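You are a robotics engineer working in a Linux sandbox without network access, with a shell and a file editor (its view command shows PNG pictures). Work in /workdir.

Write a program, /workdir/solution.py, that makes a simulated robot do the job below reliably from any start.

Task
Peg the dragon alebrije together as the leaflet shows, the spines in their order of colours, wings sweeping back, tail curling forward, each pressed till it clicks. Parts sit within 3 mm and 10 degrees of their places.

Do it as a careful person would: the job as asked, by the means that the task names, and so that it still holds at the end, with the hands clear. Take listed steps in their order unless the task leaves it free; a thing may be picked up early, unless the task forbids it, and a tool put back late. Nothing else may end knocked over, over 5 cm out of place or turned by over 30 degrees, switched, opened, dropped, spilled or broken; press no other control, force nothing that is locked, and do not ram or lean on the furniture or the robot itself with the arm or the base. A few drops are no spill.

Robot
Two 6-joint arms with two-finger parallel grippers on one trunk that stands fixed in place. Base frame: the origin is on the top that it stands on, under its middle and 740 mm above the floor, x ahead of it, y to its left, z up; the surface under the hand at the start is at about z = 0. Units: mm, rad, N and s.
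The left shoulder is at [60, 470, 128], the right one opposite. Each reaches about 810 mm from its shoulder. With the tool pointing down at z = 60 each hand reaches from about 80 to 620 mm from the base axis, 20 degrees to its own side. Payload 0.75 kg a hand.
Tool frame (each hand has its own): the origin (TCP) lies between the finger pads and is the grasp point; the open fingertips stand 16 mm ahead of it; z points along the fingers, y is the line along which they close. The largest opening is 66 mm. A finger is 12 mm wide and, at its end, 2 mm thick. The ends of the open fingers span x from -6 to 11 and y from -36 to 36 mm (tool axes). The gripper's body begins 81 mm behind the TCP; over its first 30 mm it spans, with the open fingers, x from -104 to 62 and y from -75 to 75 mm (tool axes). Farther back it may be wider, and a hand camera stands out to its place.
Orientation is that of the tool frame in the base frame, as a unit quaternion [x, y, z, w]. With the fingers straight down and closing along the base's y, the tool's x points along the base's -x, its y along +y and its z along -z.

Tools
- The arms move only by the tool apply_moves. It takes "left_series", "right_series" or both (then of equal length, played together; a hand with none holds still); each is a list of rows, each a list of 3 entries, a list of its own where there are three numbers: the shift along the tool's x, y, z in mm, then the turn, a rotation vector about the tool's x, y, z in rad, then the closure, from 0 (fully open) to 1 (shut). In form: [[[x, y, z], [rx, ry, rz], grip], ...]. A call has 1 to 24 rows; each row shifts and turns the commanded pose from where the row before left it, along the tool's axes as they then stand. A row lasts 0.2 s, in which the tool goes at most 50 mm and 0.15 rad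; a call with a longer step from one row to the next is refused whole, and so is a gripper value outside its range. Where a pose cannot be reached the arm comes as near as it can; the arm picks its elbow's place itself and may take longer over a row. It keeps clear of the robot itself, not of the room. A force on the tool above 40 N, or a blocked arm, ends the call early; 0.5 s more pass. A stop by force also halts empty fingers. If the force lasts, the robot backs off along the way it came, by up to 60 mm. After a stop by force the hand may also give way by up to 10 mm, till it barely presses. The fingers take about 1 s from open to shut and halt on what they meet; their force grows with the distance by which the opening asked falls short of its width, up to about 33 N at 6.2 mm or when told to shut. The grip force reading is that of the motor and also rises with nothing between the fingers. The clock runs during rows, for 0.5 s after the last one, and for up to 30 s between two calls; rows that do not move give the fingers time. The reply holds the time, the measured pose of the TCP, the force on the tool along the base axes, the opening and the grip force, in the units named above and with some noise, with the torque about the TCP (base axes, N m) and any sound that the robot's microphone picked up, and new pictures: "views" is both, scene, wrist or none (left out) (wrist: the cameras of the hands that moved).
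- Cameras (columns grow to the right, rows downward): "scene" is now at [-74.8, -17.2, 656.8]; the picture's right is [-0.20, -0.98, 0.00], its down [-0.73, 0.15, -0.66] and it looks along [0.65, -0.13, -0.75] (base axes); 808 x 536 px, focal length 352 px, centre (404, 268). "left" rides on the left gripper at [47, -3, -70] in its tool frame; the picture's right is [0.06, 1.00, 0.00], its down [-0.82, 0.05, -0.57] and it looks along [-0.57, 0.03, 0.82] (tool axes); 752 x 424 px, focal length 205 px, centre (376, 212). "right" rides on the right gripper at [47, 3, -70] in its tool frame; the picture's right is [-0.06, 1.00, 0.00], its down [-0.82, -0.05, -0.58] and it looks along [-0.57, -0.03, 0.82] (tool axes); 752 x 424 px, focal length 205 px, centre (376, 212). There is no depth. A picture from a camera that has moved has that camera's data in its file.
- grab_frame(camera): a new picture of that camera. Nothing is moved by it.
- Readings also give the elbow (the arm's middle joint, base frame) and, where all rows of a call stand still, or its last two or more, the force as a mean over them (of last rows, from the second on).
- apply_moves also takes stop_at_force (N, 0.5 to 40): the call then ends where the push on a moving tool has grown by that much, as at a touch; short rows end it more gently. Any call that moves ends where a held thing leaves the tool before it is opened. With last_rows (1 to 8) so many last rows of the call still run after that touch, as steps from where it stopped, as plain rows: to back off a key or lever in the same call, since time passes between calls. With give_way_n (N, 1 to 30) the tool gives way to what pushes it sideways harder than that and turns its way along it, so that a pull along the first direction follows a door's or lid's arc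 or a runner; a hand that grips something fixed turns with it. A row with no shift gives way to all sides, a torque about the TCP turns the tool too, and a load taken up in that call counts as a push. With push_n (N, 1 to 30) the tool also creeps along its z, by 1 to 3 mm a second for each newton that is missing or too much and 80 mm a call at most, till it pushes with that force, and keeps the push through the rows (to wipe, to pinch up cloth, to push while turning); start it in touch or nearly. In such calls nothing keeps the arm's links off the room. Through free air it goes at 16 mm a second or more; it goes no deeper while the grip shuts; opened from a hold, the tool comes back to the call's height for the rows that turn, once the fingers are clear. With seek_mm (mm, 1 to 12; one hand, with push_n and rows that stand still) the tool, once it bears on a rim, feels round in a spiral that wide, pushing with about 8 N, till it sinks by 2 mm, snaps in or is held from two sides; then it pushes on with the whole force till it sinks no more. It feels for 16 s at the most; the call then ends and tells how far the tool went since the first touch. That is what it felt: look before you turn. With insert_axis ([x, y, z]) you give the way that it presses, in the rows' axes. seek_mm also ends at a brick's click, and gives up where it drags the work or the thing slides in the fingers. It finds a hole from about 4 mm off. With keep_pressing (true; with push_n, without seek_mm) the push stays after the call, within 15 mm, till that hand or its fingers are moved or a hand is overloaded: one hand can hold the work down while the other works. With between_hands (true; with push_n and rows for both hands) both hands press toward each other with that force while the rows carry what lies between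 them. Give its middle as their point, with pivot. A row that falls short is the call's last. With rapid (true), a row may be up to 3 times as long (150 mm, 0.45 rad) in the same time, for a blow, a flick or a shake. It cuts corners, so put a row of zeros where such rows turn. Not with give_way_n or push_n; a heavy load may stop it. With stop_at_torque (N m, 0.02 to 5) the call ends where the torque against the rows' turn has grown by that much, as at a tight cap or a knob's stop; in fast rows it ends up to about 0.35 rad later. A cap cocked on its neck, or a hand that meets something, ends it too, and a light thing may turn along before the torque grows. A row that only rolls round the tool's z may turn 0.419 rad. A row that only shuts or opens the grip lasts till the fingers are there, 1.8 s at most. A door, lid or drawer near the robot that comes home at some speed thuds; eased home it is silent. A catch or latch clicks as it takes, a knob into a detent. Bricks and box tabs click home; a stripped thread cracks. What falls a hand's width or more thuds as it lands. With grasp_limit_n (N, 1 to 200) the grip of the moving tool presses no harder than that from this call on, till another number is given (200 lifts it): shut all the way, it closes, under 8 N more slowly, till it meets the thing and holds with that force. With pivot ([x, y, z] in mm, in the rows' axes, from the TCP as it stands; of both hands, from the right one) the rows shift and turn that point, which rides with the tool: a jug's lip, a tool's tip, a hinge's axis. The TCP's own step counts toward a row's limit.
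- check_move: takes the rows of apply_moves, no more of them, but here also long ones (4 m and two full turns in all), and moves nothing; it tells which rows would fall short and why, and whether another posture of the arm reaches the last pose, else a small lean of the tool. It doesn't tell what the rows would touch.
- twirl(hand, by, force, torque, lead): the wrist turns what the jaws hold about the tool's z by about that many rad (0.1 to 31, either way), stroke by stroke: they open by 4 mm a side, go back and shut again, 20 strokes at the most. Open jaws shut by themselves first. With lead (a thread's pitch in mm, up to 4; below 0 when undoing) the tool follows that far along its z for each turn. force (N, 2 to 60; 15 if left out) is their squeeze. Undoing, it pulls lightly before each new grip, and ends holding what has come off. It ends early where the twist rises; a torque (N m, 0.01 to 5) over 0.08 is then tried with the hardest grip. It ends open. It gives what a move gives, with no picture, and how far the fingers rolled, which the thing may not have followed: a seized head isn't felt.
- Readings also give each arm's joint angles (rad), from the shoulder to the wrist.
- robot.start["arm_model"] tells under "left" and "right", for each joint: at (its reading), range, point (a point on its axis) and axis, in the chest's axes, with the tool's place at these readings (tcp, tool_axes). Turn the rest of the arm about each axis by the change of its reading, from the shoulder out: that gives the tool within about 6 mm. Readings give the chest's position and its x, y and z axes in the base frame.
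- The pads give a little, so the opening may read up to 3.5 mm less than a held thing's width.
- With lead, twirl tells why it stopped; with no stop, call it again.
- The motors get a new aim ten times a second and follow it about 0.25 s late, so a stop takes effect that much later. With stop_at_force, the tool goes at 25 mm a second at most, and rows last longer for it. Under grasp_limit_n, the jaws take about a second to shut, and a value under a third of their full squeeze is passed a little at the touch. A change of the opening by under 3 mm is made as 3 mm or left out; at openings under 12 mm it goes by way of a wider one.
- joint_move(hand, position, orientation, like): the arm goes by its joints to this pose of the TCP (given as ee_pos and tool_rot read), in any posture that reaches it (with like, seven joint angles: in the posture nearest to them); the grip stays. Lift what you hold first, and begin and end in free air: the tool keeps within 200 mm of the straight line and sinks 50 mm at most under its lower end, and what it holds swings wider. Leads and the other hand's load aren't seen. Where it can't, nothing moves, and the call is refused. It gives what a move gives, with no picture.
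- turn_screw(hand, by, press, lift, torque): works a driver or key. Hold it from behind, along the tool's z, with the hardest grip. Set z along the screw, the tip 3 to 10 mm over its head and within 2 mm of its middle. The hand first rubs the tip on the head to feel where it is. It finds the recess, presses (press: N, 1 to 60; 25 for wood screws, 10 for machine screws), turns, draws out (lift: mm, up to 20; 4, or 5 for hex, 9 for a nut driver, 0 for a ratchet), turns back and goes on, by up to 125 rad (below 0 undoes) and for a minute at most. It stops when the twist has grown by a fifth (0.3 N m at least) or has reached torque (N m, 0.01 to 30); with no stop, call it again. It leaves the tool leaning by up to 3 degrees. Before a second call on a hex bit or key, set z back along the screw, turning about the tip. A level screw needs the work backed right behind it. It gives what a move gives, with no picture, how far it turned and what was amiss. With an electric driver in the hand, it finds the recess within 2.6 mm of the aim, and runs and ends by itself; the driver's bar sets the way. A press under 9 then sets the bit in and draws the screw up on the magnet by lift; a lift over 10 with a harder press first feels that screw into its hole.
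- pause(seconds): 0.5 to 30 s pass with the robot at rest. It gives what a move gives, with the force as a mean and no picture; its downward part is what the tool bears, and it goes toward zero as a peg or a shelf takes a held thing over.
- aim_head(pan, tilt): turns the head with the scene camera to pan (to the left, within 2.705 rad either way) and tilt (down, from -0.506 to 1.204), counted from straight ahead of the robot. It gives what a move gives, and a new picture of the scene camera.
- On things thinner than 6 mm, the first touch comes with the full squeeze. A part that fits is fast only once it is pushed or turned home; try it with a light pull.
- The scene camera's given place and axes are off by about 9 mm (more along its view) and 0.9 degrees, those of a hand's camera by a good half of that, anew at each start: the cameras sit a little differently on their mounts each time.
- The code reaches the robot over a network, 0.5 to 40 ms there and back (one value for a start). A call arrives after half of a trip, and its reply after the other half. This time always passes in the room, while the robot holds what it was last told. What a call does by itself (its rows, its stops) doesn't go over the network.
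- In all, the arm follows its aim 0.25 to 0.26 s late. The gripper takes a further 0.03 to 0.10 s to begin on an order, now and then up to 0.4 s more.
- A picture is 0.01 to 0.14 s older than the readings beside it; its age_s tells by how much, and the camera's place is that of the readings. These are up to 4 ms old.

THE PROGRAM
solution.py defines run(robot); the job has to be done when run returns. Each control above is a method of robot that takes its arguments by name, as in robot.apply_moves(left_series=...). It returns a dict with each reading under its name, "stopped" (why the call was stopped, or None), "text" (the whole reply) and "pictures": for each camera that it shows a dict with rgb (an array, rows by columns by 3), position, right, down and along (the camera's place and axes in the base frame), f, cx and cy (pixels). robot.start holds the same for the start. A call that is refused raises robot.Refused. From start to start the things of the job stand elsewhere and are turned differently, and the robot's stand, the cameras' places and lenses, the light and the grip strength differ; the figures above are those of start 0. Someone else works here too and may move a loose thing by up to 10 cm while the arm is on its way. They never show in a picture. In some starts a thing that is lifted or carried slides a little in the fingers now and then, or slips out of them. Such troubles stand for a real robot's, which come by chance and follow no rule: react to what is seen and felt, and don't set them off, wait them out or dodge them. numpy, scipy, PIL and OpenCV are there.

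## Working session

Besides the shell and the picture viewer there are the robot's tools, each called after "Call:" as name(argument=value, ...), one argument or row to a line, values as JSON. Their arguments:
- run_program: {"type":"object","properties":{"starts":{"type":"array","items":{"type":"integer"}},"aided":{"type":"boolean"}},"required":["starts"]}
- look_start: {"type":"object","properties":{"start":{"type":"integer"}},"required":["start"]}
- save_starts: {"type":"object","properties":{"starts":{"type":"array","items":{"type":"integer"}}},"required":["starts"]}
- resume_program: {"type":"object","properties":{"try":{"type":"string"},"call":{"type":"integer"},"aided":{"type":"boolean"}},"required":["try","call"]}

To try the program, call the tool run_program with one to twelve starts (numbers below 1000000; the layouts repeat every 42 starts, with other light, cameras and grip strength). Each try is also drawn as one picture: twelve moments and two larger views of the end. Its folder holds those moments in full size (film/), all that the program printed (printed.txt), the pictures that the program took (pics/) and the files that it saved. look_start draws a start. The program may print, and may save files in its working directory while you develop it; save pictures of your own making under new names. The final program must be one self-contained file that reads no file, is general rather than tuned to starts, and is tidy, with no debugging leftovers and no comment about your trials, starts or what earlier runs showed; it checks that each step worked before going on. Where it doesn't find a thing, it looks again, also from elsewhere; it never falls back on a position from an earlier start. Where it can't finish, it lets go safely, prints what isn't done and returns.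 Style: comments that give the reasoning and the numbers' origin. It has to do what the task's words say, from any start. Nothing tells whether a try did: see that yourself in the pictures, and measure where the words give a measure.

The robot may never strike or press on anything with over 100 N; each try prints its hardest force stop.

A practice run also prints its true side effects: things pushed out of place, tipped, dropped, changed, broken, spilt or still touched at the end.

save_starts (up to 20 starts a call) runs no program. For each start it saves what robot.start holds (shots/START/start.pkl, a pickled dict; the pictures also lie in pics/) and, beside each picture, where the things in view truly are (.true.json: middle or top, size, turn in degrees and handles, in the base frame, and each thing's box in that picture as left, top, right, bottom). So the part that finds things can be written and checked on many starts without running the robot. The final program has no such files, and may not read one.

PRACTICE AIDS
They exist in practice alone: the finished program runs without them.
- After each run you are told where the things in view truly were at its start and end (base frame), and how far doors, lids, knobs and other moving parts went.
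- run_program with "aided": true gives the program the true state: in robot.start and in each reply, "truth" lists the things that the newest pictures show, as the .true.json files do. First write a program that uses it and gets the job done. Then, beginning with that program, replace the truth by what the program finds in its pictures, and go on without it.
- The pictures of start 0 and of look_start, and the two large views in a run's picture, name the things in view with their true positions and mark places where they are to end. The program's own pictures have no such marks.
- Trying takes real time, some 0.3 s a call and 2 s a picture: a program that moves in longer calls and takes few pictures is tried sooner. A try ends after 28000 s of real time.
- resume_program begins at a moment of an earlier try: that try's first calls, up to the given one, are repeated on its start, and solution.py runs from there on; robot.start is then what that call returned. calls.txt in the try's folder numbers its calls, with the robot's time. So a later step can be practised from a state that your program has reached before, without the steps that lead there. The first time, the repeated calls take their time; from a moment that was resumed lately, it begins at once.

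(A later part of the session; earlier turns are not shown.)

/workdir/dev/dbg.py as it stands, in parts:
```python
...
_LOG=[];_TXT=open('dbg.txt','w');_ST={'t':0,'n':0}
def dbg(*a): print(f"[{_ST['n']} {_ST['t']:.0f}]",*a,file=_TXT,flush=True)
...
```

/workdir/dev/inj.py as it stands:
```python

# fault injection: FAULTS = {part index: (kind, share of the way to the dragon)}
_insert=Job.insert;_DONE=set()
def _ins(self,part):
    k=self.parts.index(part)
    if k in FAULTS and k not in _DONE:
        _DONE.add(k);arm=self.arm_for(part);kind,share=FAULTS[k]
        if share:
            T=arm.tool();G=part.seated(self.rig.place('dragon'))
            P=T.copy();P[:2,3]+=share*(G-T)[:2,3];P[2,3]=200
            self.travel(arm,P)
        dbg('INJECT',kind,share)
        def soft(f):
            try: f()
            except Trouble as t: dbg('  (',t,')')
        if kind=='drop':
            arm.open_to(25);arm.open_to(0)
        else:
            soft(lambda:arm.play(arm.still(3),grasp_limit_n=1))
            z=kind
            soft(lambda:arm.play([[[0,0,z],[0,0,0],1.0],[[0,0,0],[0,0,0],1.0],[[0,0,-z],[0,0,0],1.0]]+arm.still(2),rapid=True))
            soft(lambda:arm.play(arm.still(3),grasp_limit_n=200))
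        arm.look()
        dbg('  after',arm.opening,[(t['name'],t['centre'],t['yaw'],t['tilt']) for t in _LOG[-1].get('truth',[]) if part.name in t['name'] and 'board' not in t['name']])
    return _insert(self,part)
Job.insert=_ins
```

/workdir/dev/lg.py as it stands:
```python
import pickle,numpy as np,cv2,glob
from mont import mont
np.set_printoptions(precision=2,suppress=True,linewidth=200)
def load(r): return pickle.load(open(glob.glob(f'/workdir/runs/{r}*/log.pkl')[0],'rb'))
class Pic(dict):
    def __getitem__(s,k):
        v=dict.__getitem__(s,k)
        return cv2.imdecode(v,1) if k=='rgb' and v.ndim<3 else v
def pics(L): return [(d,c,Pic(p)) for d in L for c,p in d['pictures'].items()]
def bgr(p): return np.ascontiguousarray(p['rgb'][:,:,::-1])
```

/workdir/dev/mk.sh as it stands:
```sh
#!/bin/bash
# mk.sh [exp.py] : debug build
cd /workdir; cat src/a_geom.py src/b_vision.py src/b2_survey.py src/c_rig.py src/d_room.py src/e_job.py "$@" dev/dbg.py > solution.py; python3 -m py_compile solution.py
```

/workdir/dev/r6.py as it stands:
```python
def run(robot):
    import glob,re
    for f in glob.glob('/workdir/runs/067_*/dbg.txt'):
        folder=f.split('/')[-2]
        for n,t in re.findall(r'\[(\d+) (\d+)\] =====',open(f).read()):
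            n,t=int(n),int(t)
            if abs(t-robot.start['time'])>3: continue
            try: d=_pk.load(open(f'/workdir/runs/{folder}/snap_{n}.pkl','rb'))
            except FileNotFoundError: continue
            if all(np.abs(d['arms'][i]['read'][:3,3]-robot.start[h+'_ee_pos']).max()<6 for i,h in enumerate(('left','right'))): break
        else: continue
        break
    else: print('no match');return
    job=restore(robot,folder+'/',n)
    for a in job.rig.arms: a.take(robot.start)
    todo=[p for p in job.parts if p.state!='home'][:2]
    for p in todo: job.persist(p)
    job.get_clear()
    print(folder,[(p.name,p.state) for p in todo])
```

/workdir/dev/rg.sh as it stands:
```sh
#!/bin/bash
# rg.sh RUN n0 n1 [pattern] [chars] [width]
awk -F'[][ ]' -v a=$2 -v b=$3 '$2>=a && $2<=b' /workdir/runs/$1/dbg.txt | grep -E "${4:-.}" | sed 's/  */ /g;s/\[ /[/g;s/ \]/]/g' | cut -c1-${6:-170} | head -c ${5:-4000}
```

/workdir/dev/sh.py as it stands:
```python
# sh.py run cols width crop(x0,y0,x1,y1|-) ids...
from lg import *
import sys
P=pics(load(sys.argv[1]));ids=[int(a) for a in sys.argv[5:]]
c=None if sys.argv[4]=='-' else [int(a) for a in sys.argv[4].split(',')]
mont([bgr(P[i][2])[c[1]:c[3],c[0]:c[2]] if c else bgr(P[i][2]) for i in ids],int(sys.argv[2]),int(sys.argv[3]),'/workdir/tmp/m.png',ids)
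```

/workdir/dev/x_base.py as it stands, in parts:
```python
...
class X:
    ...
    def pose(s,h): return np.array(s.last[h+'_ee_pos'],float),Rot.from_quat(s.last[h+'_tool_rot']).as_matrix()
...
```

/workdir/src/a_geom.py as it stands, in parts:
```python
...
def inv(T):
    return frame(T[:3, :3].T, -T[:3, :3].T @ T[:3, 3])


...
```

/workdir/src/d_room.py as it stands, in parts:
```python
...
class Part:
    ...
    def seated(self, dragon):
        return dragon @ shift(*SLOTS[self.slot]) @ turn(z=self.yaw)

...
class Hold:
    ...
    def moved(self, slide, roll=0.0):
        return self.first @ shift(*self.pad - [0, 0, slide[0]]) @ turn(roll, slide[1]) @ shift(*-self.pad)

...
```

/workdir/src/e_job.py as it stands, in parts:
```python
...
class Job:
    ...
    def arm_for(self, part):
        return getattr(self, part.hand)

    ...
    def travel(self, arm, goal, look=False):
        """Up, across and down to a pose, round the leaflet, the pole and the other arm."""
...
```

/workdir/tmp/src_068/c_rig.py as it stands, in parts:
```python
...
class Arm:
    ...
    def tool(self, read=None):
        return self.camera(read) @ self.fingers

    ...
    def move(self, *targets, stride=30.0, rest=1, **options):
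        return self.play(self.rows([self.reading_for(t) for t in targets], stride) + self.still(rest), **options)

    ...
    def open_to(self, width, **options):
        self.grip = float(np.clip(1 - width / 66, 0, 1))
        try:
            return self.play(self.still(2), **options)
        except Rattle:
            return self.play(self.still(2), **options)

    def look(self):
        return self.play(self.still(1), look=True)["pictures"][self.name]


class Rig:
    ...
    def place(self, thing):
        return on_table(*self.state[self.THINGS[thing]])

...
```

Call:
resume_program(
  try="067_start1048",
  call=556,
  aided=true,
)

```text
start 1048: the program ran to its end; ended at 1113 s after 125 calls; force stops 0; side effects: none; picture: runs/074_start1048/film.png
truly, at the start (base frame, mm): dragon body middle [232.0, 41.0, 62.0], turned 147.0 degrees; red spine middle [263.0, 423.0, 28.0], turned -100.0 degrees; orange spine middle [199.0, 408.0, 31.0], turned -100.0 degrees; yellow spine middle [246.0, 324.0, 34.0], turned -100.0 degrees; green spine middle [182.0, 310.0, 35.0], turned -100.0 degrees; blue spine middle [208.0, 458.0, 34.0], turned -100.0 degrees; purple spine middle [254.0, 373.0, 31.0], turned -100.0 degrees; pink spine middle [191.0, 359.0, 28.0], turned -100.0 degrees; white horn middle [177.0, -262.0, 34.0], turned -126.0 degrees; yellow ear middle [235.0, -180.0, 39.0], turned -126.0 degrees; orange wing middle [249.0, -230.0, 56.0], turned -126.0 degrees; white horn middle [148.0, -302.0, 34.0], turned -126.0 degrees; yellow ear middle [206.0, -221.0, 39.0], turned -126.0 degrees; orange wing middle [281.0, -253.0, 56.0], turned -126.0 degrees; green tail middle [205.0, -334.0, 63.0], turned -126.0 degrees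; spine drying board middle [225.0, 379.0, 9.0], turned -100.0 degrees
truly, at the end (base frame, mm): dragon body middle [239.0, -15.0, 62.0], turned 158.0 degrees; red spine middle [274.0, -29.0, 96.0], turned 158.0 degrees; orange spine middle [251.0, -20.0, 101.0], turned 158.0 degrees; yellow spine middle [229.0, -10.0, 104.0], turned 157.0 degrees; green spine middle [206.0, -1.0, 105.0], turned 158.0 degrees; blue spine middle [183.0, 8.0, 103.0], turned 158.0 degrees; purple spine middle [160.0, 17.0, 99.0], turned 158.0 degrees; pink spine middle [138.0, 26.0, 94.0], turned 158.0 degrees; white horn middle [347.0, -73.0, 137.0], turned 160.0 degrees; yellow ear middle [311.0, -65.0, 145.0], turned 158.0 degrees; orange wing middle [58.0, -254.0, 4.0], turned 117.0 degrees; white horn middle [357.0, -48.0, 137.0], turned 160.0 degrees; yellow ear middle [326.0, -28.0, 145.0], turned 158.0 degrees; orange wing middle [213.0, -36.0, 125.0], turned 158.0 degrees; green tail middle [96.0, 43.0, 124.0], turned 159.0 degrees; spine drying board middle [242.0, 378.0, 9.0], turned -100.0 degrees
wing: the wing has slipped out
wing: the right arm fell short
wing: the right arm fell short
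wing: the right arm fell short
wing: the right arm fell short
wing: the right arm fell short
067_start1048 [('wing', 'lost')]
```

```bash
cd /workdir; dev/rg.sh 074_start1048 566 900 . 6000 200
```

```text
[567 841] PIC 3 right
[567 841] held 0.97 [0. 0.] [0. -0. 0.] 5.9
[567 841] board 39 1
[567 841] right right board innov [-0.37 0.05 -0.23 0.03 -0.02 -0.09] True -> [219.38 -258.84 -126.66]
[567 841] travel right [267.37 -106.97 198.28] room 74 0
[568 844] INJECT drop 0.45
[569 846] REPLY None ['heard: thud']
[570 847] REPLY None ['heard: thud']
[571 848] PIC 4 right
[571 848] after 0.0 [('orange wing', [58.0, -254.0, 4.0], 117.0, 90), ('orange wing', [213.0, -36.0, 125.0], 158.0, 0)]
[571 848] travel right [266.12 2.37 196.41] room 44 0
[572 852] PIC 5 right
[572 852] TROUBLE the wing has slipped out
[572 852] ===== wing lost
[572 852] travel right [289.77 -467.68 298.45] room 72 0
[574 857] PIC 6 scene
[574 857] rough dragon 0.85 [237.51 -7.15] 154.43966578056845
[574 857] rough left board 0.87 [260.48 384.1] -100.64256784935687
[574 857] rough right board 0.83 [227.38 -254.84] -126.6539895497068
[574 857] survey dragon [3.01 -7.41 0. 0. 0. -3.44]
[574 857] survey left board [-6.89 14.99 0. 0. 0. 0.]
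[574 857] travel left [236.04 381.29 157.62] room 140 0
[575 860] PIC 7 left
[575 860] left left board innov [6.69 -14.76 -0.12 -0. 0.13 0.08] True -> [244.76 380.04 -100.58]
[575 860] travel left [288.39 463.92 299.62] room 140 0
[576 862] survey right board [-7.99 4.01 0. 0. 0. -0.]
[576 862] fallen None 0.11 c[-74. 453. 6.] no truth
[576 862] travel right [173.39 -227.76 251.63] room 162 0
[577 866] PIC 8 right
[577 866] fallen right board 0.49 c[59. -250. 6.] off[2.8 2. 2.6] tilt 90/90 yaw 116/117.0
[577 866] travel right [77.82 -258.99 104.41] room 141 0
[579 873] PIC 9 right
[579 873] travel right [54.29 -259.64 103.6] room 133 0
[581 880] PIC 10 right
[581 880] faces [0.34, 0.32] [-0.68 -0.14 3.14 0. 0.02 0.02]
[581 880] lies c[59. -255. 4.] off[-1.1 0.3 0.] tilt 90/90 yaw 117/117.0
[582 883] travel right [38.73 -300.38 91.96] room 136 0
[584 892] PIC 11 right
[584 892] faces [0.39, 0.24, 0.27] [1.87 1.75 -1.66 0.03 -0.03 0.04]
[584 892] peg c[60. -255. 6.] off[-1.8 2.1 0.8] tilt 92/90 yaw 116/117.0
[587 896] REFUSED [24.82 -305.81 19.16]
[588 897] REPLY None ["right hand out of reach, approached as far as the arm can: row 1 (row 1: the arm would meet the robot's body; short by 3.0 mm and 0.0 rad)"]
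[591 900] TROUBLE the right arm fell short
[591 900] ===== wing lost
[591 900] travel right [289.77 -467.67 298.45] room 162 0
[594 909] PIC 12 scene
[594 909] rough dragon 0.85 [237.53 -7.16] 154.44004639342032
[594 909] rough left board 0.85 [260.76 384.04] -100.5681970900072
[594 909] rough right board 0.82 [227.39 -254.86] -126.6536770028868
[594 909] survey dragon [3.01 -7.41 0. 0. 0. -3.44]
[594 909] survey left board [-6.87 14.99 0. 0. 0. 0.]
[594 909] travel left [236.29 381.22 157.61] room 140 0
[595 912] PIC 13 left
[595 912] left left board innov [7.25 -15.13 -0.23 -0.08 0.07 -0.02] True -> [244.73 379.54 -100.59]
[595 912] travel left [288.4 463.92 299.6] room 140 0
[596 914] survey right board [-7.99 4.02 0. 0. 0. -0.]
[596 914] fallen None 0.11 c[-74. 453. 6.] no truth
[596 914] travel right [173.39 -227.76 251.63] room 162 0
[597 918] PIC 14 right
[597 918] fallen right board 0.46 c[59. -250. 6.] off[2.8 2. 2.6] tilt 90/90 yaw 116/117.0
[597 918] travel right [77.81 -258.99 104.41] room 141 0
[599 925] PIC 15 right
[599 925] travel right [54.29 -259.64 103.6] room 133 0
[601 932] PIC 16 right
[601 932] faces [0.36, 0.37] [2.09 0.48 -1.74 0. -0.04 0.02]
[601 932] lies c[59. -255. 5.] off[-1.1 1. 0.1] tilt 90/90 yaw 117/117.0
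[602 935] travel right [38.8 -300.63 92.57] room 136 0
[604 944] PIC 17 right
[604 944] faces [0.39, 0.32, 0.33] [2.05 1.03 -1.9 0.02 -0.03 0.02]
[604 944] peg c[59. -255. 6.] off[-1.6 2. 0.5] tilt 91/90 yaw 117/117.0
[607 948] REFUSED [24.61 -305.29 18.82]
[609 950] REFUSED [26.42 -306.24 16.14]
[610 950] REPLY None ["right hand out of reach, approached as far as the arm can: row 1 (row 1: the arm would meet the robot's body; short by 4.0 mm and 0.0 rad)"]
[613 953] TROUBLE the right arm fell short
[613 953] ===== wing lost
[613 953] travel right [289.78 -467.66 298.45] room 162 0
[616 963] PIC 18 scene
[616 963] rough dragon 0.85 [237.54 -7.17] 154.440136979294
[616 963] rough left board 0.85 [260.73 383.54] -100.58572548873883
[616 963] rough right board 0.83 [227.4 -254.87] -126.65362826840223
[616 963] survey dragon [3.01 -7.41 0. 0. 0. -3.44]
[616 963] survey left board [-6.87 14.99 0. 0. 0. 0.]
[616 963] travel left [236.23 380.74 157.6] room 140 0
[617 965] PIC 19 left
[617 965] left left board innov [6.3 -14.82 0.09 -0.02 0.09 0.] True -> [245. 379.95 -100.6]
[617 965] travel left [288.39 463.91 299.59] room 141 0
[618 968] survey right board [-7.99 4.02 0. 0. 0. 0.]
[618 968] fallen None 0.11 c[-75. 453. 6.] no truth
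[618 968] travel right [173.39 -227.76 251.63] room 162 0
[619 971] PIC 20 right
[619 971] fallen right board 0.46 c[59. -250. 6.] off[2.8 2. 2.6] tilt 90/90 yaw 116/117.0
[619 971] travel right [77.81 -258.99 104.41] room 141 0
[621 979] PIC 21 right
[621 979] travel right [54.28 -259.64 103.6] room 133 0
[623 986] PIC 22 right
[623 986] faces [0.35, 0.36] [1.2 0.32 -0.4 -0. -0.04 0.02]
[623 986] lies c[59. -255. 5.] off[-1.1 1.1 0.] tilt 90/90 yaw 117/117.0
[624 989] travel right [38.78 -301.06 92.4] room 136 0
[626 997] PIC 23 right
[626 997] faces [0.38, 0.31, 0.34] [0.75 1.19 -0.53 0.03 -0.03 0.04]
[626 997] peg c[59. -255. 6.] off[-1.5 2.3 0.5] tilt 92/90 yaw 116/117.0
[629 1001] REFUSED [25.63 -306.23 18.67]
[630 1002] REPLY None ["right hand out of reach, approached as far as the arm can: row 1 (row 1: the arm would meet the robot's body; short by 5.0 mm and 0.0 rad)"]
[633 1005] TROUBLE the right arm fell short
[633 1005] ===== wing lost
[633 1005] travel right [289.78 -467.66 298.45] room 162 0
[636 1014] PIC 24 scene
[636 1014] rough dragon 0.85 [237.55 -7.17] 154.4401269006048
[636 1014] rough left board 0.87 [257. 383.95] -100.58793745497624
[636 1014] rough right board 0.84 [227.41 -254.87] -126.65365856767072
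[636 1
```

```bash
cd /workdir; python3 - <<'E'
s=open('dev/inj.py').read()
s=s.replace("kind,share=FAULTS[k]","kind,share,hz=FAULTS[k]")
s=s.replace("P[:2,3]+=share*(G-T)[:2,3];P[2,3]=200","P[:2,3]=share if np.ndim(share) else P[:2,3]+share*(G-T)[:2,3];P[2,3]=hz")
open('dev/inj.py','w').write(s)
E
cat > dev/x3.py <<'E'
FAULTS={13:('drop',(400,-220),70)}
E
bash dev/mk.sh dev/r6.py dev/x3.py dev/inj.py
```

```text
(no output)
```

Call:
resume_program(
  try="067_start1048",
  call=556,
  aided=true,
)

```text
start 1048: the program ran to its end; ended at 966 s after 81 calls; force stops 0; side effects: none; picture: runs/075_start1048/film.png
truly, at the start (base frame, mm): dragon body middle [232.0, 41.0, 62.0], turned 147.0 degrees; red spine middle [263.0, 423.0, 28.0], turned -100.0 degrees; orange spine middle [199.0, 408.0, 31.0], turned -100.0 degrees; yellow spine middle [246.0, 324.0, 34.0], turned -100.0 degrees; green spine middle [182.0, 310.0, 35.0], turned -100.0 degrees; blue spine middle [208.0, 458.0, 34.0], turned -100.0 degrees; purple spine middle [254.0, 373.0, 31.0], turned -100.0 degrees; pink spine middle [191.0, 359.0, 28.0], turned -100.0 degrees; white horn middle [177.0, -262.0, 34.0], turned -126.0 degrees; yellow ear middle [235.0, -180.0, 39.0], turned -126.0 degrees; orange wing middle [249.0, -230.0, 56.0], turned -126.0 degrees; white horn middle [148.0, -302.0, 34.0], turned -126.0 degrees; yellow ear middle [206.0, -221.0, 39.0], turned -126.0 degrees; orange wing middle [281.0, -253.0, 56.0], turned -126.0 degrees; green tail middle [205.0, -334.0, 63.0], turned -126.0 degrees; spine drying board middle [225.0, 379.0, 9.0], turned -100.0 degrees
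truly, at the end (base frame, mm): dragon body middle [239.0, -14.0, 62.0], turned 158.0 degrees; red spine middle [274.0, -28.0, 96.0], turned 158.0 degrees; orange spine middle [251.0, -18.0, 101.0], turned 158.0 degrees; yellow spine middle [228.0, -9.0, 104.0], turned 158.0 degrees; green spine middle [205.0, 0.0, 105.0], turned 158.0 degrees; blue spine middle [183.0, 9.0, 103.0], turned 158.0 degrees; purple spine middle [160.0, 18.0, 99.0], turned 158.0 degrees; pink spine middle [137.0, 27.0, 94.0], turned 158.0 degrees; white horn middle [347.0, -71.0, 137.0], turned 160.0 degrees; yellow ear middle [311.0, -64.0, 145.0], turned 158.0 degrees; orange wing middle [234.0, 19.0, 125.0], turned 158.0 degrees; white horn middle [357.0, -46.0, 137.0], turned 160.0 degrees; yellow ear middle [326.0, -27.0, 145.0], turned 158.0 degrees; orange wing middle [213.0, -34.0, 125.0], turned 158.0 degrees; green tail middle [95.0, 44.0, 124.0], turned 159.0 degrees; spine drying board middle [242.0, 378.0, 9.0], turned -100.0 degrees
wing: the wing has slipped out
067_start1048 [('wing', 'home')]
```

```bash
cd /workdir; dev/rg.sh 075_start1048 568 900 . 9000 200 | grep -v -E "rough|survey|PIC" | head -c 5000
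```

```text
[568 846] INJECT drop (400, -220)
[571 850] after 0.0 [('orange wing', [357.0, -247.0, 10.0], -94.0, 77), ('orange wing', [213.0, -36.0, 125.0], 158.0, 0)]
[571 850] travel right [265.92 2.45 196.53] room 44 0
[572 854] TROUBLE the wing has slipped out
[572 854] ===== wing lost
[572 854] travel right [289.75 -467.67 298.46] room 72 0
[574 860] travel left [236.04 381.29 157.62] room 140 0
[575 863] left left board innov [6.76 -14.93 -0.14 -0.03 0.11 0.12] True -> [244.64 380.03 -100.53]
[575 863] travel left [288.4 463.92 299.61] room 140 0
[576 865] fallen None 0.11 c[-78. 453. 6.] no truth
[576 865] travel right [173.46 -228. 251.63] room 161 0
[577 868] fallen right board 0.3 c[343. -235. 6.] off[13.1 -4. -13.1] tilt 90/77 yaw 95/-94.0
[577 868] travel right [217.39 -67.78 252.09] room 65 0
[578 873] fallen dragon 0.39 c[361. -245. 6.] off[-1.5 -4. -4.2] tilt 90/77 yaw -87/-94.0
[578 873] travel right [350.59 -260.92 105.17] room 80 0
[579 877] travel right [335.33 -242.76 104.3] room 122 0
[581 883] faces [0.31, 0.49] [0.71 -3.89 -0.81 -0.12 -0.01 -0.1]
[581 883] lies c[356. -245. 12.] off[-2.1 1.4 1.7] tilt 83/77 yaw -91/-94.0
[582 887] travel right [401.56 -227.26 99.36] room 97 0
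[583 890] faces [0.31, 0.49, 0.46] [1.15 -0.46 -0.15 -0.02 -0.03 -0.01]
[583 890] peg c[356. -245. 12.] off[-2.1 1.4 1.1] tilt 82/77 yaw -92/-94.0
[587 896] hover [[0.3, -1.1, 1.3]] [0.15 0.1 0.04]
[589 898] seized right 7.8 [0.27 -1.77 8.63] [-0.85 -1.63 4.13 -0.03 -0.26 0.7]
[592 901] meet right 0.51 [260. -60. 290.] [0.02 0.72 -0.7] [-0.23 -0.67 -0.7]
[592 901] travel right [260.77 -62.02 288.5] room 86 0
[594 907] travel left [296.37 52.47 379.48] room 69 0
[605 922] hover [[0.5, 2.6, 4.2], [-2.8, 0.9, 5.2], [0.3, 1.3, 4.3], [-0.1, 0.3, -0.5]] [-0.75 -0.54 0.12]
[607 924] seized left 6.0 [8.43 -10.14 4.17] [1.48 -1.73 0.19 0.65 -0.09 -0.51]
[611 929] handed c[250. -10. 309.] off[0.1 -1.7 2.5] tilt 47/46 yaw 168/168.0
[611 929] travel right [289.76 -467.67 298.46] room 91 0
[612 933] room wing 85
[612 933] travel left [258.15 11.55 201.87] room 78 0
[613 936] held 0.74 [0. 0.] [0. -0. 0.] 5.9
[613 936] left dragon innov [1.29 -2.06 0.12 0.12 0.04 -0.1] True -> [237.16 -12.54 157.81]
[615 939] held 0.74 [0. 0.] [0. -0. 0.] 5.9
[615 939] left dragon innov [-0.55 0.62 0.17 0.09 0.08 -0.16] True -> [237.26 -12.84 157.78]
[617 941] hover [[0.5, -0.0, 0.4]] [-0.16 -0.05 -0.]
[618 942] PECK wing (0, 0) 5 [-3.56 -3.5 12.3]
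[622 945] held 0.78 [0. 0.] [0. -0. 0.] 5.9
[622 945] left dragon innov [0.06 0.35 0.06 0.12 -0.01 0.16] True -> [237.2 -12.9 157.97]
[624 948] hover [[-0.5, -0.1, -0.4]] [0.36 0.19 -0.01]
[628 951] PECK wing (0, 0) 2 [-4.43 2.57 2.9 5.07 3.9 6.47 3.8 7.85 5.3]
[629 952] press 8 0.3 [2.99 -5.64 9.22] 5.9
[630 954] REPLY None ['heard: snap']
[630 954] press 13 1.3 [2.67 -4.63 14.73] 5.9
[635 959] travel left [288.45 463.91 299.57] room 72 0
```

```bash
cd /workdir; cat > dev/x3.py <<'E'
FAULTS={13:(-30,0.3,200)}
E
bash dev/mk.sh dev/r6.py dev/x3.py dev/inj.py; cp -r src tmp/src_075
```

```text
(no output)
```

Call:
resume_program(
  try="067_start1048",
  call=556,
  aided=true,
)

```text
start 1048: the program ran to its end; ended at 892 s after 54 calls; force stops 0; side effects: none; picture: runs/076_start1048/film.png
truly, at the start (base frame, mm): dragon body middle [232.0, 41.0, 62.0], turned 147.0 degrees; red spine middle [263.0, 423.0, 28.0], turned -100.0 degrees; orange spine middle [199.0, 408.0, 31.0], turned -100.0 degrees; yellow spine middle [246.0, 324.0, 34.0], turned -100.0 degrees; green spine middle [182.0, 310.0, 35.0], turned -100.0 degrees; blue spine middle [208.0, 458.0, 34.0], turned -100.0 degrees; purple spine middle [254.0, 373.0, 31.0], turned -100.0 degrees; pink spine middle [191.0, 359.0, 28.0], turned -100.0 degrees; white horn middle [177.0, -262.0, 34.0], turned -126.0 degrees; yellow ear middle [235.0, -180.0, 39.0], turned -126.0 degrees; orange wing middle [249.0, -230.0, 56.0], turned -126.0 degrees; white horn middle [148.0, -302.0, 34.0], turned -126.0 degrees; yellow ear middle [206.0, -221.0, 39.0], turned -126.0 degrees; orange wing middle [281.0, -253.0, 56.0], turned -126.0 degrees; green tail middle [205.0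, -334.0, 63.0], turned -126.0 degrees; spine drying board middle [225.0, 379.0, 9.0], turned -100.0 degrees
truly, at the end (base frame, mm): dragon body middle [238.0, -18.0, 62.0], turned 157.0 degrees; red spine middle [273.0, -32.0, 96.0], turned 157.0 degrees; orange spine middle [250.0, -23.0, 101.0], turned 157.0 degrees; yellow spine middle [228.0, -13.0, 104.0], turned 157.0 degrees; green spine middle [205.0, -4.0, 105.0], turned 157.0 degrees; blue spine middle [182.0, 5.0, 103.0], turned 157.0 degrees; purple spine middle [160.0, 15.0, 99.0], turned 157.0 degrees; pink spine middle [137.0, 24.0, 94.0], turned 157.0 degrees; white horn middle [345.0, -77.0, 137.0], turned 159.0 degrees; yellow ear middle [309.0, -69.0, 145.0], turned 157.0 degrees; orange wing middle [234.0, 15.0, 125.0], turned 157.0 degrees; white horn middle [355.0, -53.0, 137.0], turned 159.0 degrees; yellow ear middle [325.0, -33.0, 145.0], turned 157.0 degrees; orange wing middle [212.0, -38.0, 125.0], turned 157.0 degrees; green tail middle [95.0, 42.0, 124.0], turned 158.0 degrees; spine drying board middle [242.0, 378.0, 9.0], turned -100.0 degrees
067_start1048 [('wing', 'home')]
```

```bash
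cd /workdir; dev/rg.sh 076_start1048 568 900 . 9000 200 | grep -v -E "rough|survey|PIC" | head -c 4000
```

```text
[568 844] INJECT -30 0.3
[572 849] after 5.9 [('orange wing', [249.0, -164.0, 199.0], -127.0, 0), ('orange wing', [213.0, -36.0, 125.0], 158.0, 0)]
[572 849] travel right [266.11 2.38 196.4] room 43 0
[573 853] held 0.9 [0. 0.] [-0. -0. 0.] 5.9
[573 853] right dragon innov [0.63 -1.04 -0.49 -0.09 0.05 -0.36] True -> [237.15 -14.11 157.51]
[575 856] held 0.91 [0. 0.] [-0. -0. 0.] 5.9
[575 856] NOT SEEN dragon
[583 862] hover [[0.5, 0.1, 9.9], [0.1, 1.5, 3.3], [-1.0, -0.5, -0.7], [0.4, -0.6, 0.3]] [-0.32 0.28 -0.05]
[588 866] PECK wing (0, 0) 3 [-3.75 1.85 3.6 1.84 5.5 1.83 6.6 1.83 6.8 1.91 8.7]
[592 869] held 0.91 [0. 0.] [-0. -0. 0.] 5.9
[592 869] right dragon innov [-0.28 2.07 -0.3 -0.1 0.11 -0.49] True -> [236.32 -16.12 157.01]
[598 875] hover [[-0.7, 0.1, -7.0], [-0.4, -0.3, -4.9], [0.6, -0.1, -0.8]] [-0.11 0.11 0.05]
[601 877] PECK wing (0, 0) 3 [-4.77 2.02 4.2 4.53 4.3 6.83 3.4]
[602 879] press 8 5.2 [2.9 4.71 11.09] 5.9
[603 881] press 13 5.3 [3.85 6.04 16.12] 5.9
[604 882] REPLY None ['heard: snap']
[604 882] press 18 6.1 [2.34 2.13 20.01] 5.9
[609 888] travel right [289.81 -467.66 298.49] room 71 0
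```

```bash
cd /workdir; cat > dev/inj.py <<'E'

# fault injection: FAULTS = {part index: ('drop', share of the way to the dragon | xy, height) | ('swing', degrees, mm sunk)}
_insert=Job.insert;_grip=Job.grip;_DONE=set()
def _after(arm,part):
    arm.look()
    dbg('  after',arm.opening,[(t['name'],t['centre'],t['yaw'],t['tilt']) for t in _LOG[-1].get('truth',[]) if part.name in t['name'] and 'board' not in t['name']])
def _ins(self,part):
    k=self.parts.index(part)
    if k in FAULTS and k not in _DONE and FAULTS[k][0]=='drop':
        _DONE.add(k);arm=self.arm_for(part);kind,share,hz=FAULTS[k]
        if share:
            T=arm.tool();G=part.seated(self.rig.place('dragon'))
            P=T.copy();P[:2,3]=share if np.ndim(share) else P[:2,3]+share*(G-T)[:2,3];P[2,3]=hz
            self.travel(arm,P)
        dbg('INJECT',FAULTS[k])
        arm.open_to(25);arm.open_to(0);_after(arm,part)
    return _insert(self,part)
def _grp(self,part,grasp):
    import inspect
    hold=_grip(self,part,grasp);k=self.parts.index(part)
    if k in FAULTS and k not in _DONE and FAULTS[k][0]=='swing' and inspect.stack()[1].function=='pick':
        _DONE.add(k);arm=self.arm_for(part);kind,deg,sunk=FAULTS[k]
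        dbg('INJECT',FAULTS[k])
        arm.open_to(part.opening)
        arm.move(arm.tool()@hold.pose@inv(hold.moved([sunk,np.radians(deg)])),stride=10)
        arm.open_to(0);_after(arm,part)
    return hold
Job.insert=_ins;Job.grip=_grp
E
cat > dev/x3.py <<'E'
FAULTS={13:('swing',35,8)}
E
bash dev/mk.sh dev/r6.py dev/x3.py dev/inj.py
```

```text
(no output)
```

Call:
resume_program(
  try="067_start1048",
  call=556,
  aided=true,
)

```text
start 1048: the program ran to its end; ended at 974 s after 90 calls; force stops 0; side effects: none; picture: runs/077_start1048/film.png
truly, at the start (base frame, mm): dragon body middle [232.0, 41.0, 62.0], turned 147.0 degrees; red spine middle [263.0, 423.0, 28.0], turned -100.0 degrees; orange spine middle [199.0, 408.0, 31.0], turned -100.0 degrees; yellow spine middle [246.0, 324.0, 34.0], turned -100.0 degrees; green spine middle [182.0, 310.0, 35.0], turned -100.0 degrees; blue spine middle [208.0, 458.0, 34.0], turned -100.0 degrees; purple spine middle [254.0, 373.0, 31.0], turned -100.0 degrees; pink spine middle [191.0, 359.0, 28.0], turned -100.0 degrees; white horn middle [177.0, -262.0, 34.0], turned -126.0 degrees; yellow ear middle [235.0, -180.0, 39.0], turned -126.0 degrees; orange wing middle [249.0, -230.0, 56.0], turned -126.0 degrees; white horn middle [148.0, -302.0, 34.0], turned -126.0 degrees; yellow ear middle [206.0, -221.0, 39.0], turned -126.0 degrees; orange wing middle [281.0, -253.0, 56.0], turned -126.0 degrees; green tail middle [205.0, -334.0, 63.0], turned -126.0 degrees; spine drying board middle [225.0, 379.0, 9.0], turned -100.0 degrees
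truly, at the end (base frame, mm): dragon body middle [244.0, -13.0, 62.0], turned 173.0 degrees; red spine middle [281.0, -17.0, 96.0], turned 173.0 degrees; orange spine middle [257.0, -14.0, 101.0], turned 173.0 degrees; yellow spine middle [232.0, -11.0, 104.0], turned 172.0 degrees; green spine middle [208.0, -8.0, 105.0], turned 173.0 degrees; blue spine middle [184.0, -5.0, 103.0], turned 173.0 degrees; purple spine middle [159.0, -2.0, 99.0], turned 173.0 degrees; pink spine middle [135.0, 1.0, 94.0], turned 173.0 degrees; white horn middle [363.0, -41.0, 137.0], turned 175.0 degrees; yellow ear middle [326.0, -43.0, 145.0], turned 173.0 degrees; orange wing middle [231.0, 18.0, 125.0], turned 173.0 degrees; white horn middle [366.0, -14.0, 137.0], turned 175.0 degrees; yellow ear middle [331.0, -3.0, 145.0], turned 173.0 degrees; orange wing middle [224.0, -40.0, 125.0], turned 173.0 degrees; green tail middle [90.0, 6.0, 124.0], turned 174.0 degrees; spine drying board middle [242.0, 378.0, 9.0], turned -100.0 degrees
wing: the wing has shifted in the fingers
067_start1048 [('wing', 'home')]
```

```bash
cd /workdir; dev/rg.sh 077_start1048 563 900 . 9000 200 | grep -v -E "rough|survey|PIC" | head -c 5000
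```

```text
[566 839] hover [[-0.1, 0.9, 0.7], [-0.0, -1.0, -0.3], [0.4, 0.6, -0.1]] [0.13 0.12 0.11]
[567 840] closed 5.9 [-0.36 -1.05 3.22] [0.68 0.22 1. 0.12 0.14 0.11]
[567 840] INJECT ('swing', 35, 8)
[571 845] after 5.9 [('orange wing', [249.0, -229.0, 56.0], -127.0, 3), ('orange wing', [224.0, -39.0, 125.0], 171.0, 0)]
[575 849] held 0.2 [0. 0.] [-0. -0. 0.] 5.9
[575 849] TROUBLE the wing has shifted in the fingers
[575 849] ===== wing hand
[575 849] travel right [289.75 -467.67 298.46] room 72 0
[577 854] travel right [280.03 -31.3 238.02] room 64 0
[578 858] right dragon innov [37.02 2.25 -0.49 -0.24 0.09 1.17] True -> [243.95 -8.53 172.78]
[578 858] travel right [289.77 -467.66 298.53] room 72 0
[579 864] travel left [236.04 381.32 157.62] room 140 0
[580 866] left left board innov [6.67 -14.51 0.1 -0.02 0.1 0.05] True -> [244.98 380.07 -100.6]
[580 866] travel left [288.38 463.95 299.62] room 141 0
[581 869] meet right 0.51 [320. -60. 290.] [-0.49 0.53 -0.7] [0.5 -0.49 -0.72]
[581 869] travel right [322.37 -60.01 292.83] room 74 0
[582 872] travel left [239.6 30.94 346.41] room 83 0
[584 880] faces [0.53] [-1.64 -2.6 -0.42 0.1 0.01 -0.01]
[584 880] examined c[285. -68. 270.] off[-0.3 -8.2 -0.9] tilt 53/58 yaw -168/-167.0 [-14.86 -2.6 4.49 5.25 37.35 -2.47]
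[584 880] travel left [288.38 463.95 299.62] room 92 0
[586 888] meet right 0.5 [200. -60. 290.] [0.21 0.69 -0.7] [-0.25 -0.7 -0.67]
[586 888] travel right [204.64 -61.66 287.83] room 81 0
[588 892] travel left [246.35 29.92 330.74] room 54 0
[589 896] faces [0.42] [-0.64 2.81 1.02 0.01 0.02 -0.06]
[589 896] peg c[175. -34. 261.] off[0.6 -1.9 -1.5] tilt 52/58 yaw 132/134.0
[597 904] hover [[-1.3, 1.3, -2.7], [2.1, 1.8, 2.0], [-0.3, 0.1, 0.7]] [0.05 -0.09 0.13]
[599 906] seized left 7.9 [-0.08 0.51 3.24] [-1.65 -0.66 1.87 0.34 0.32 0.15]
[601 910] travel right [289.77 -467.66 298.53] room 102 0
[602 913] meet left 0.51 [320. 0. 290.] [0.18 -0.7 -0.7] [-0.12 0.69 -0.71]
[602 913] travel left [324.09 6.45 294.27] room 79 0
[604 916] travel right [340.64 -114.7 362.57] room 66 0
[615 931] hover [[-1.1, -1.2, 4.2], [-1.8, -0.3, 4.2], [-0.2, -1.0, 3.0], [-0.5, -0.7, 0.2]] [0.51 -0.36 0.09]
[617 934] seized right 6.1 [7.06 7.79 5.] [-3.78 -6.28 0.59 0.59 -0.46 -0.06]
[621 938] handed c[302. -54. 301.] off[-0.3 -1.3 -4.5] tilt 47/47 yaw -166/-166.0
[621 938] travel left [288.38 463.95 299.62] room 97 0
[622 942] room wing 48
[622 942] travel right [258.6 16.51 195.87] room 53 0
[623 945] held 0.9 [0. 0.] [-0. -0. 0.] 5.9
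[623 945] right dragon innov [0.37 0.07 -0.32 -0.07 0.17 0.04] True -> [243.34 -8.79 172.8]
[625 948] held 0.91 [0. 0.] [-0. -0. 0.] 5.9
[625 948] right dragon innov [-0.24 0.27 -0.14 0.06 0.13 0.2] True -> [243.3 -8.82 172.85]
[633 956] hover [[-0.0, 0.8, 3.6], [-0.6, 0.2, -2.5], [0.4, 0.5, 2.1], [0.6, -0.0, -2.1]] [-0.04 -0.18 -0.11]
[636 958] PECK wing (0, 0) 3 [-6.12 5.26 2.9 6.06 3.1 8.56 2.9]
[637 960] press 8 4.5 [6.86 14.34 6.76] 5.9
[638 961] press 13 4.7 [4.38 7.33 14.28] 5.9
[639 963] REPLY None ['heard: snap']
[639 963] press 18 6.1 [2.69 2.77 19.21] 6.0
[644 968] travel right [290.11 -467.88 298.35] room 66 0
```

```bash
cd /workdir; grep PIC runs/077_start1048/dbg.txt | tr '\n' ' '; cd dev; python3 sh.py 077_start1048 2 752 - 8 9 10 11
```

```text
[558 832] PIC 0 right [560 835] PIC 1 right [567 840] PIC 2 right [571 845] PIC 3 right [575 849] PIC 4 right [577 854] PIC 5 scene [578 858] PIC 6 right [580 866] PIC 7 left [584 880] PIC 8 left [589 896] PIC 9 left [619 935] PIC 10 right [621 938] PIC 11 right [623 945] PIC 12 right [625 948] PIC 13 right 
```

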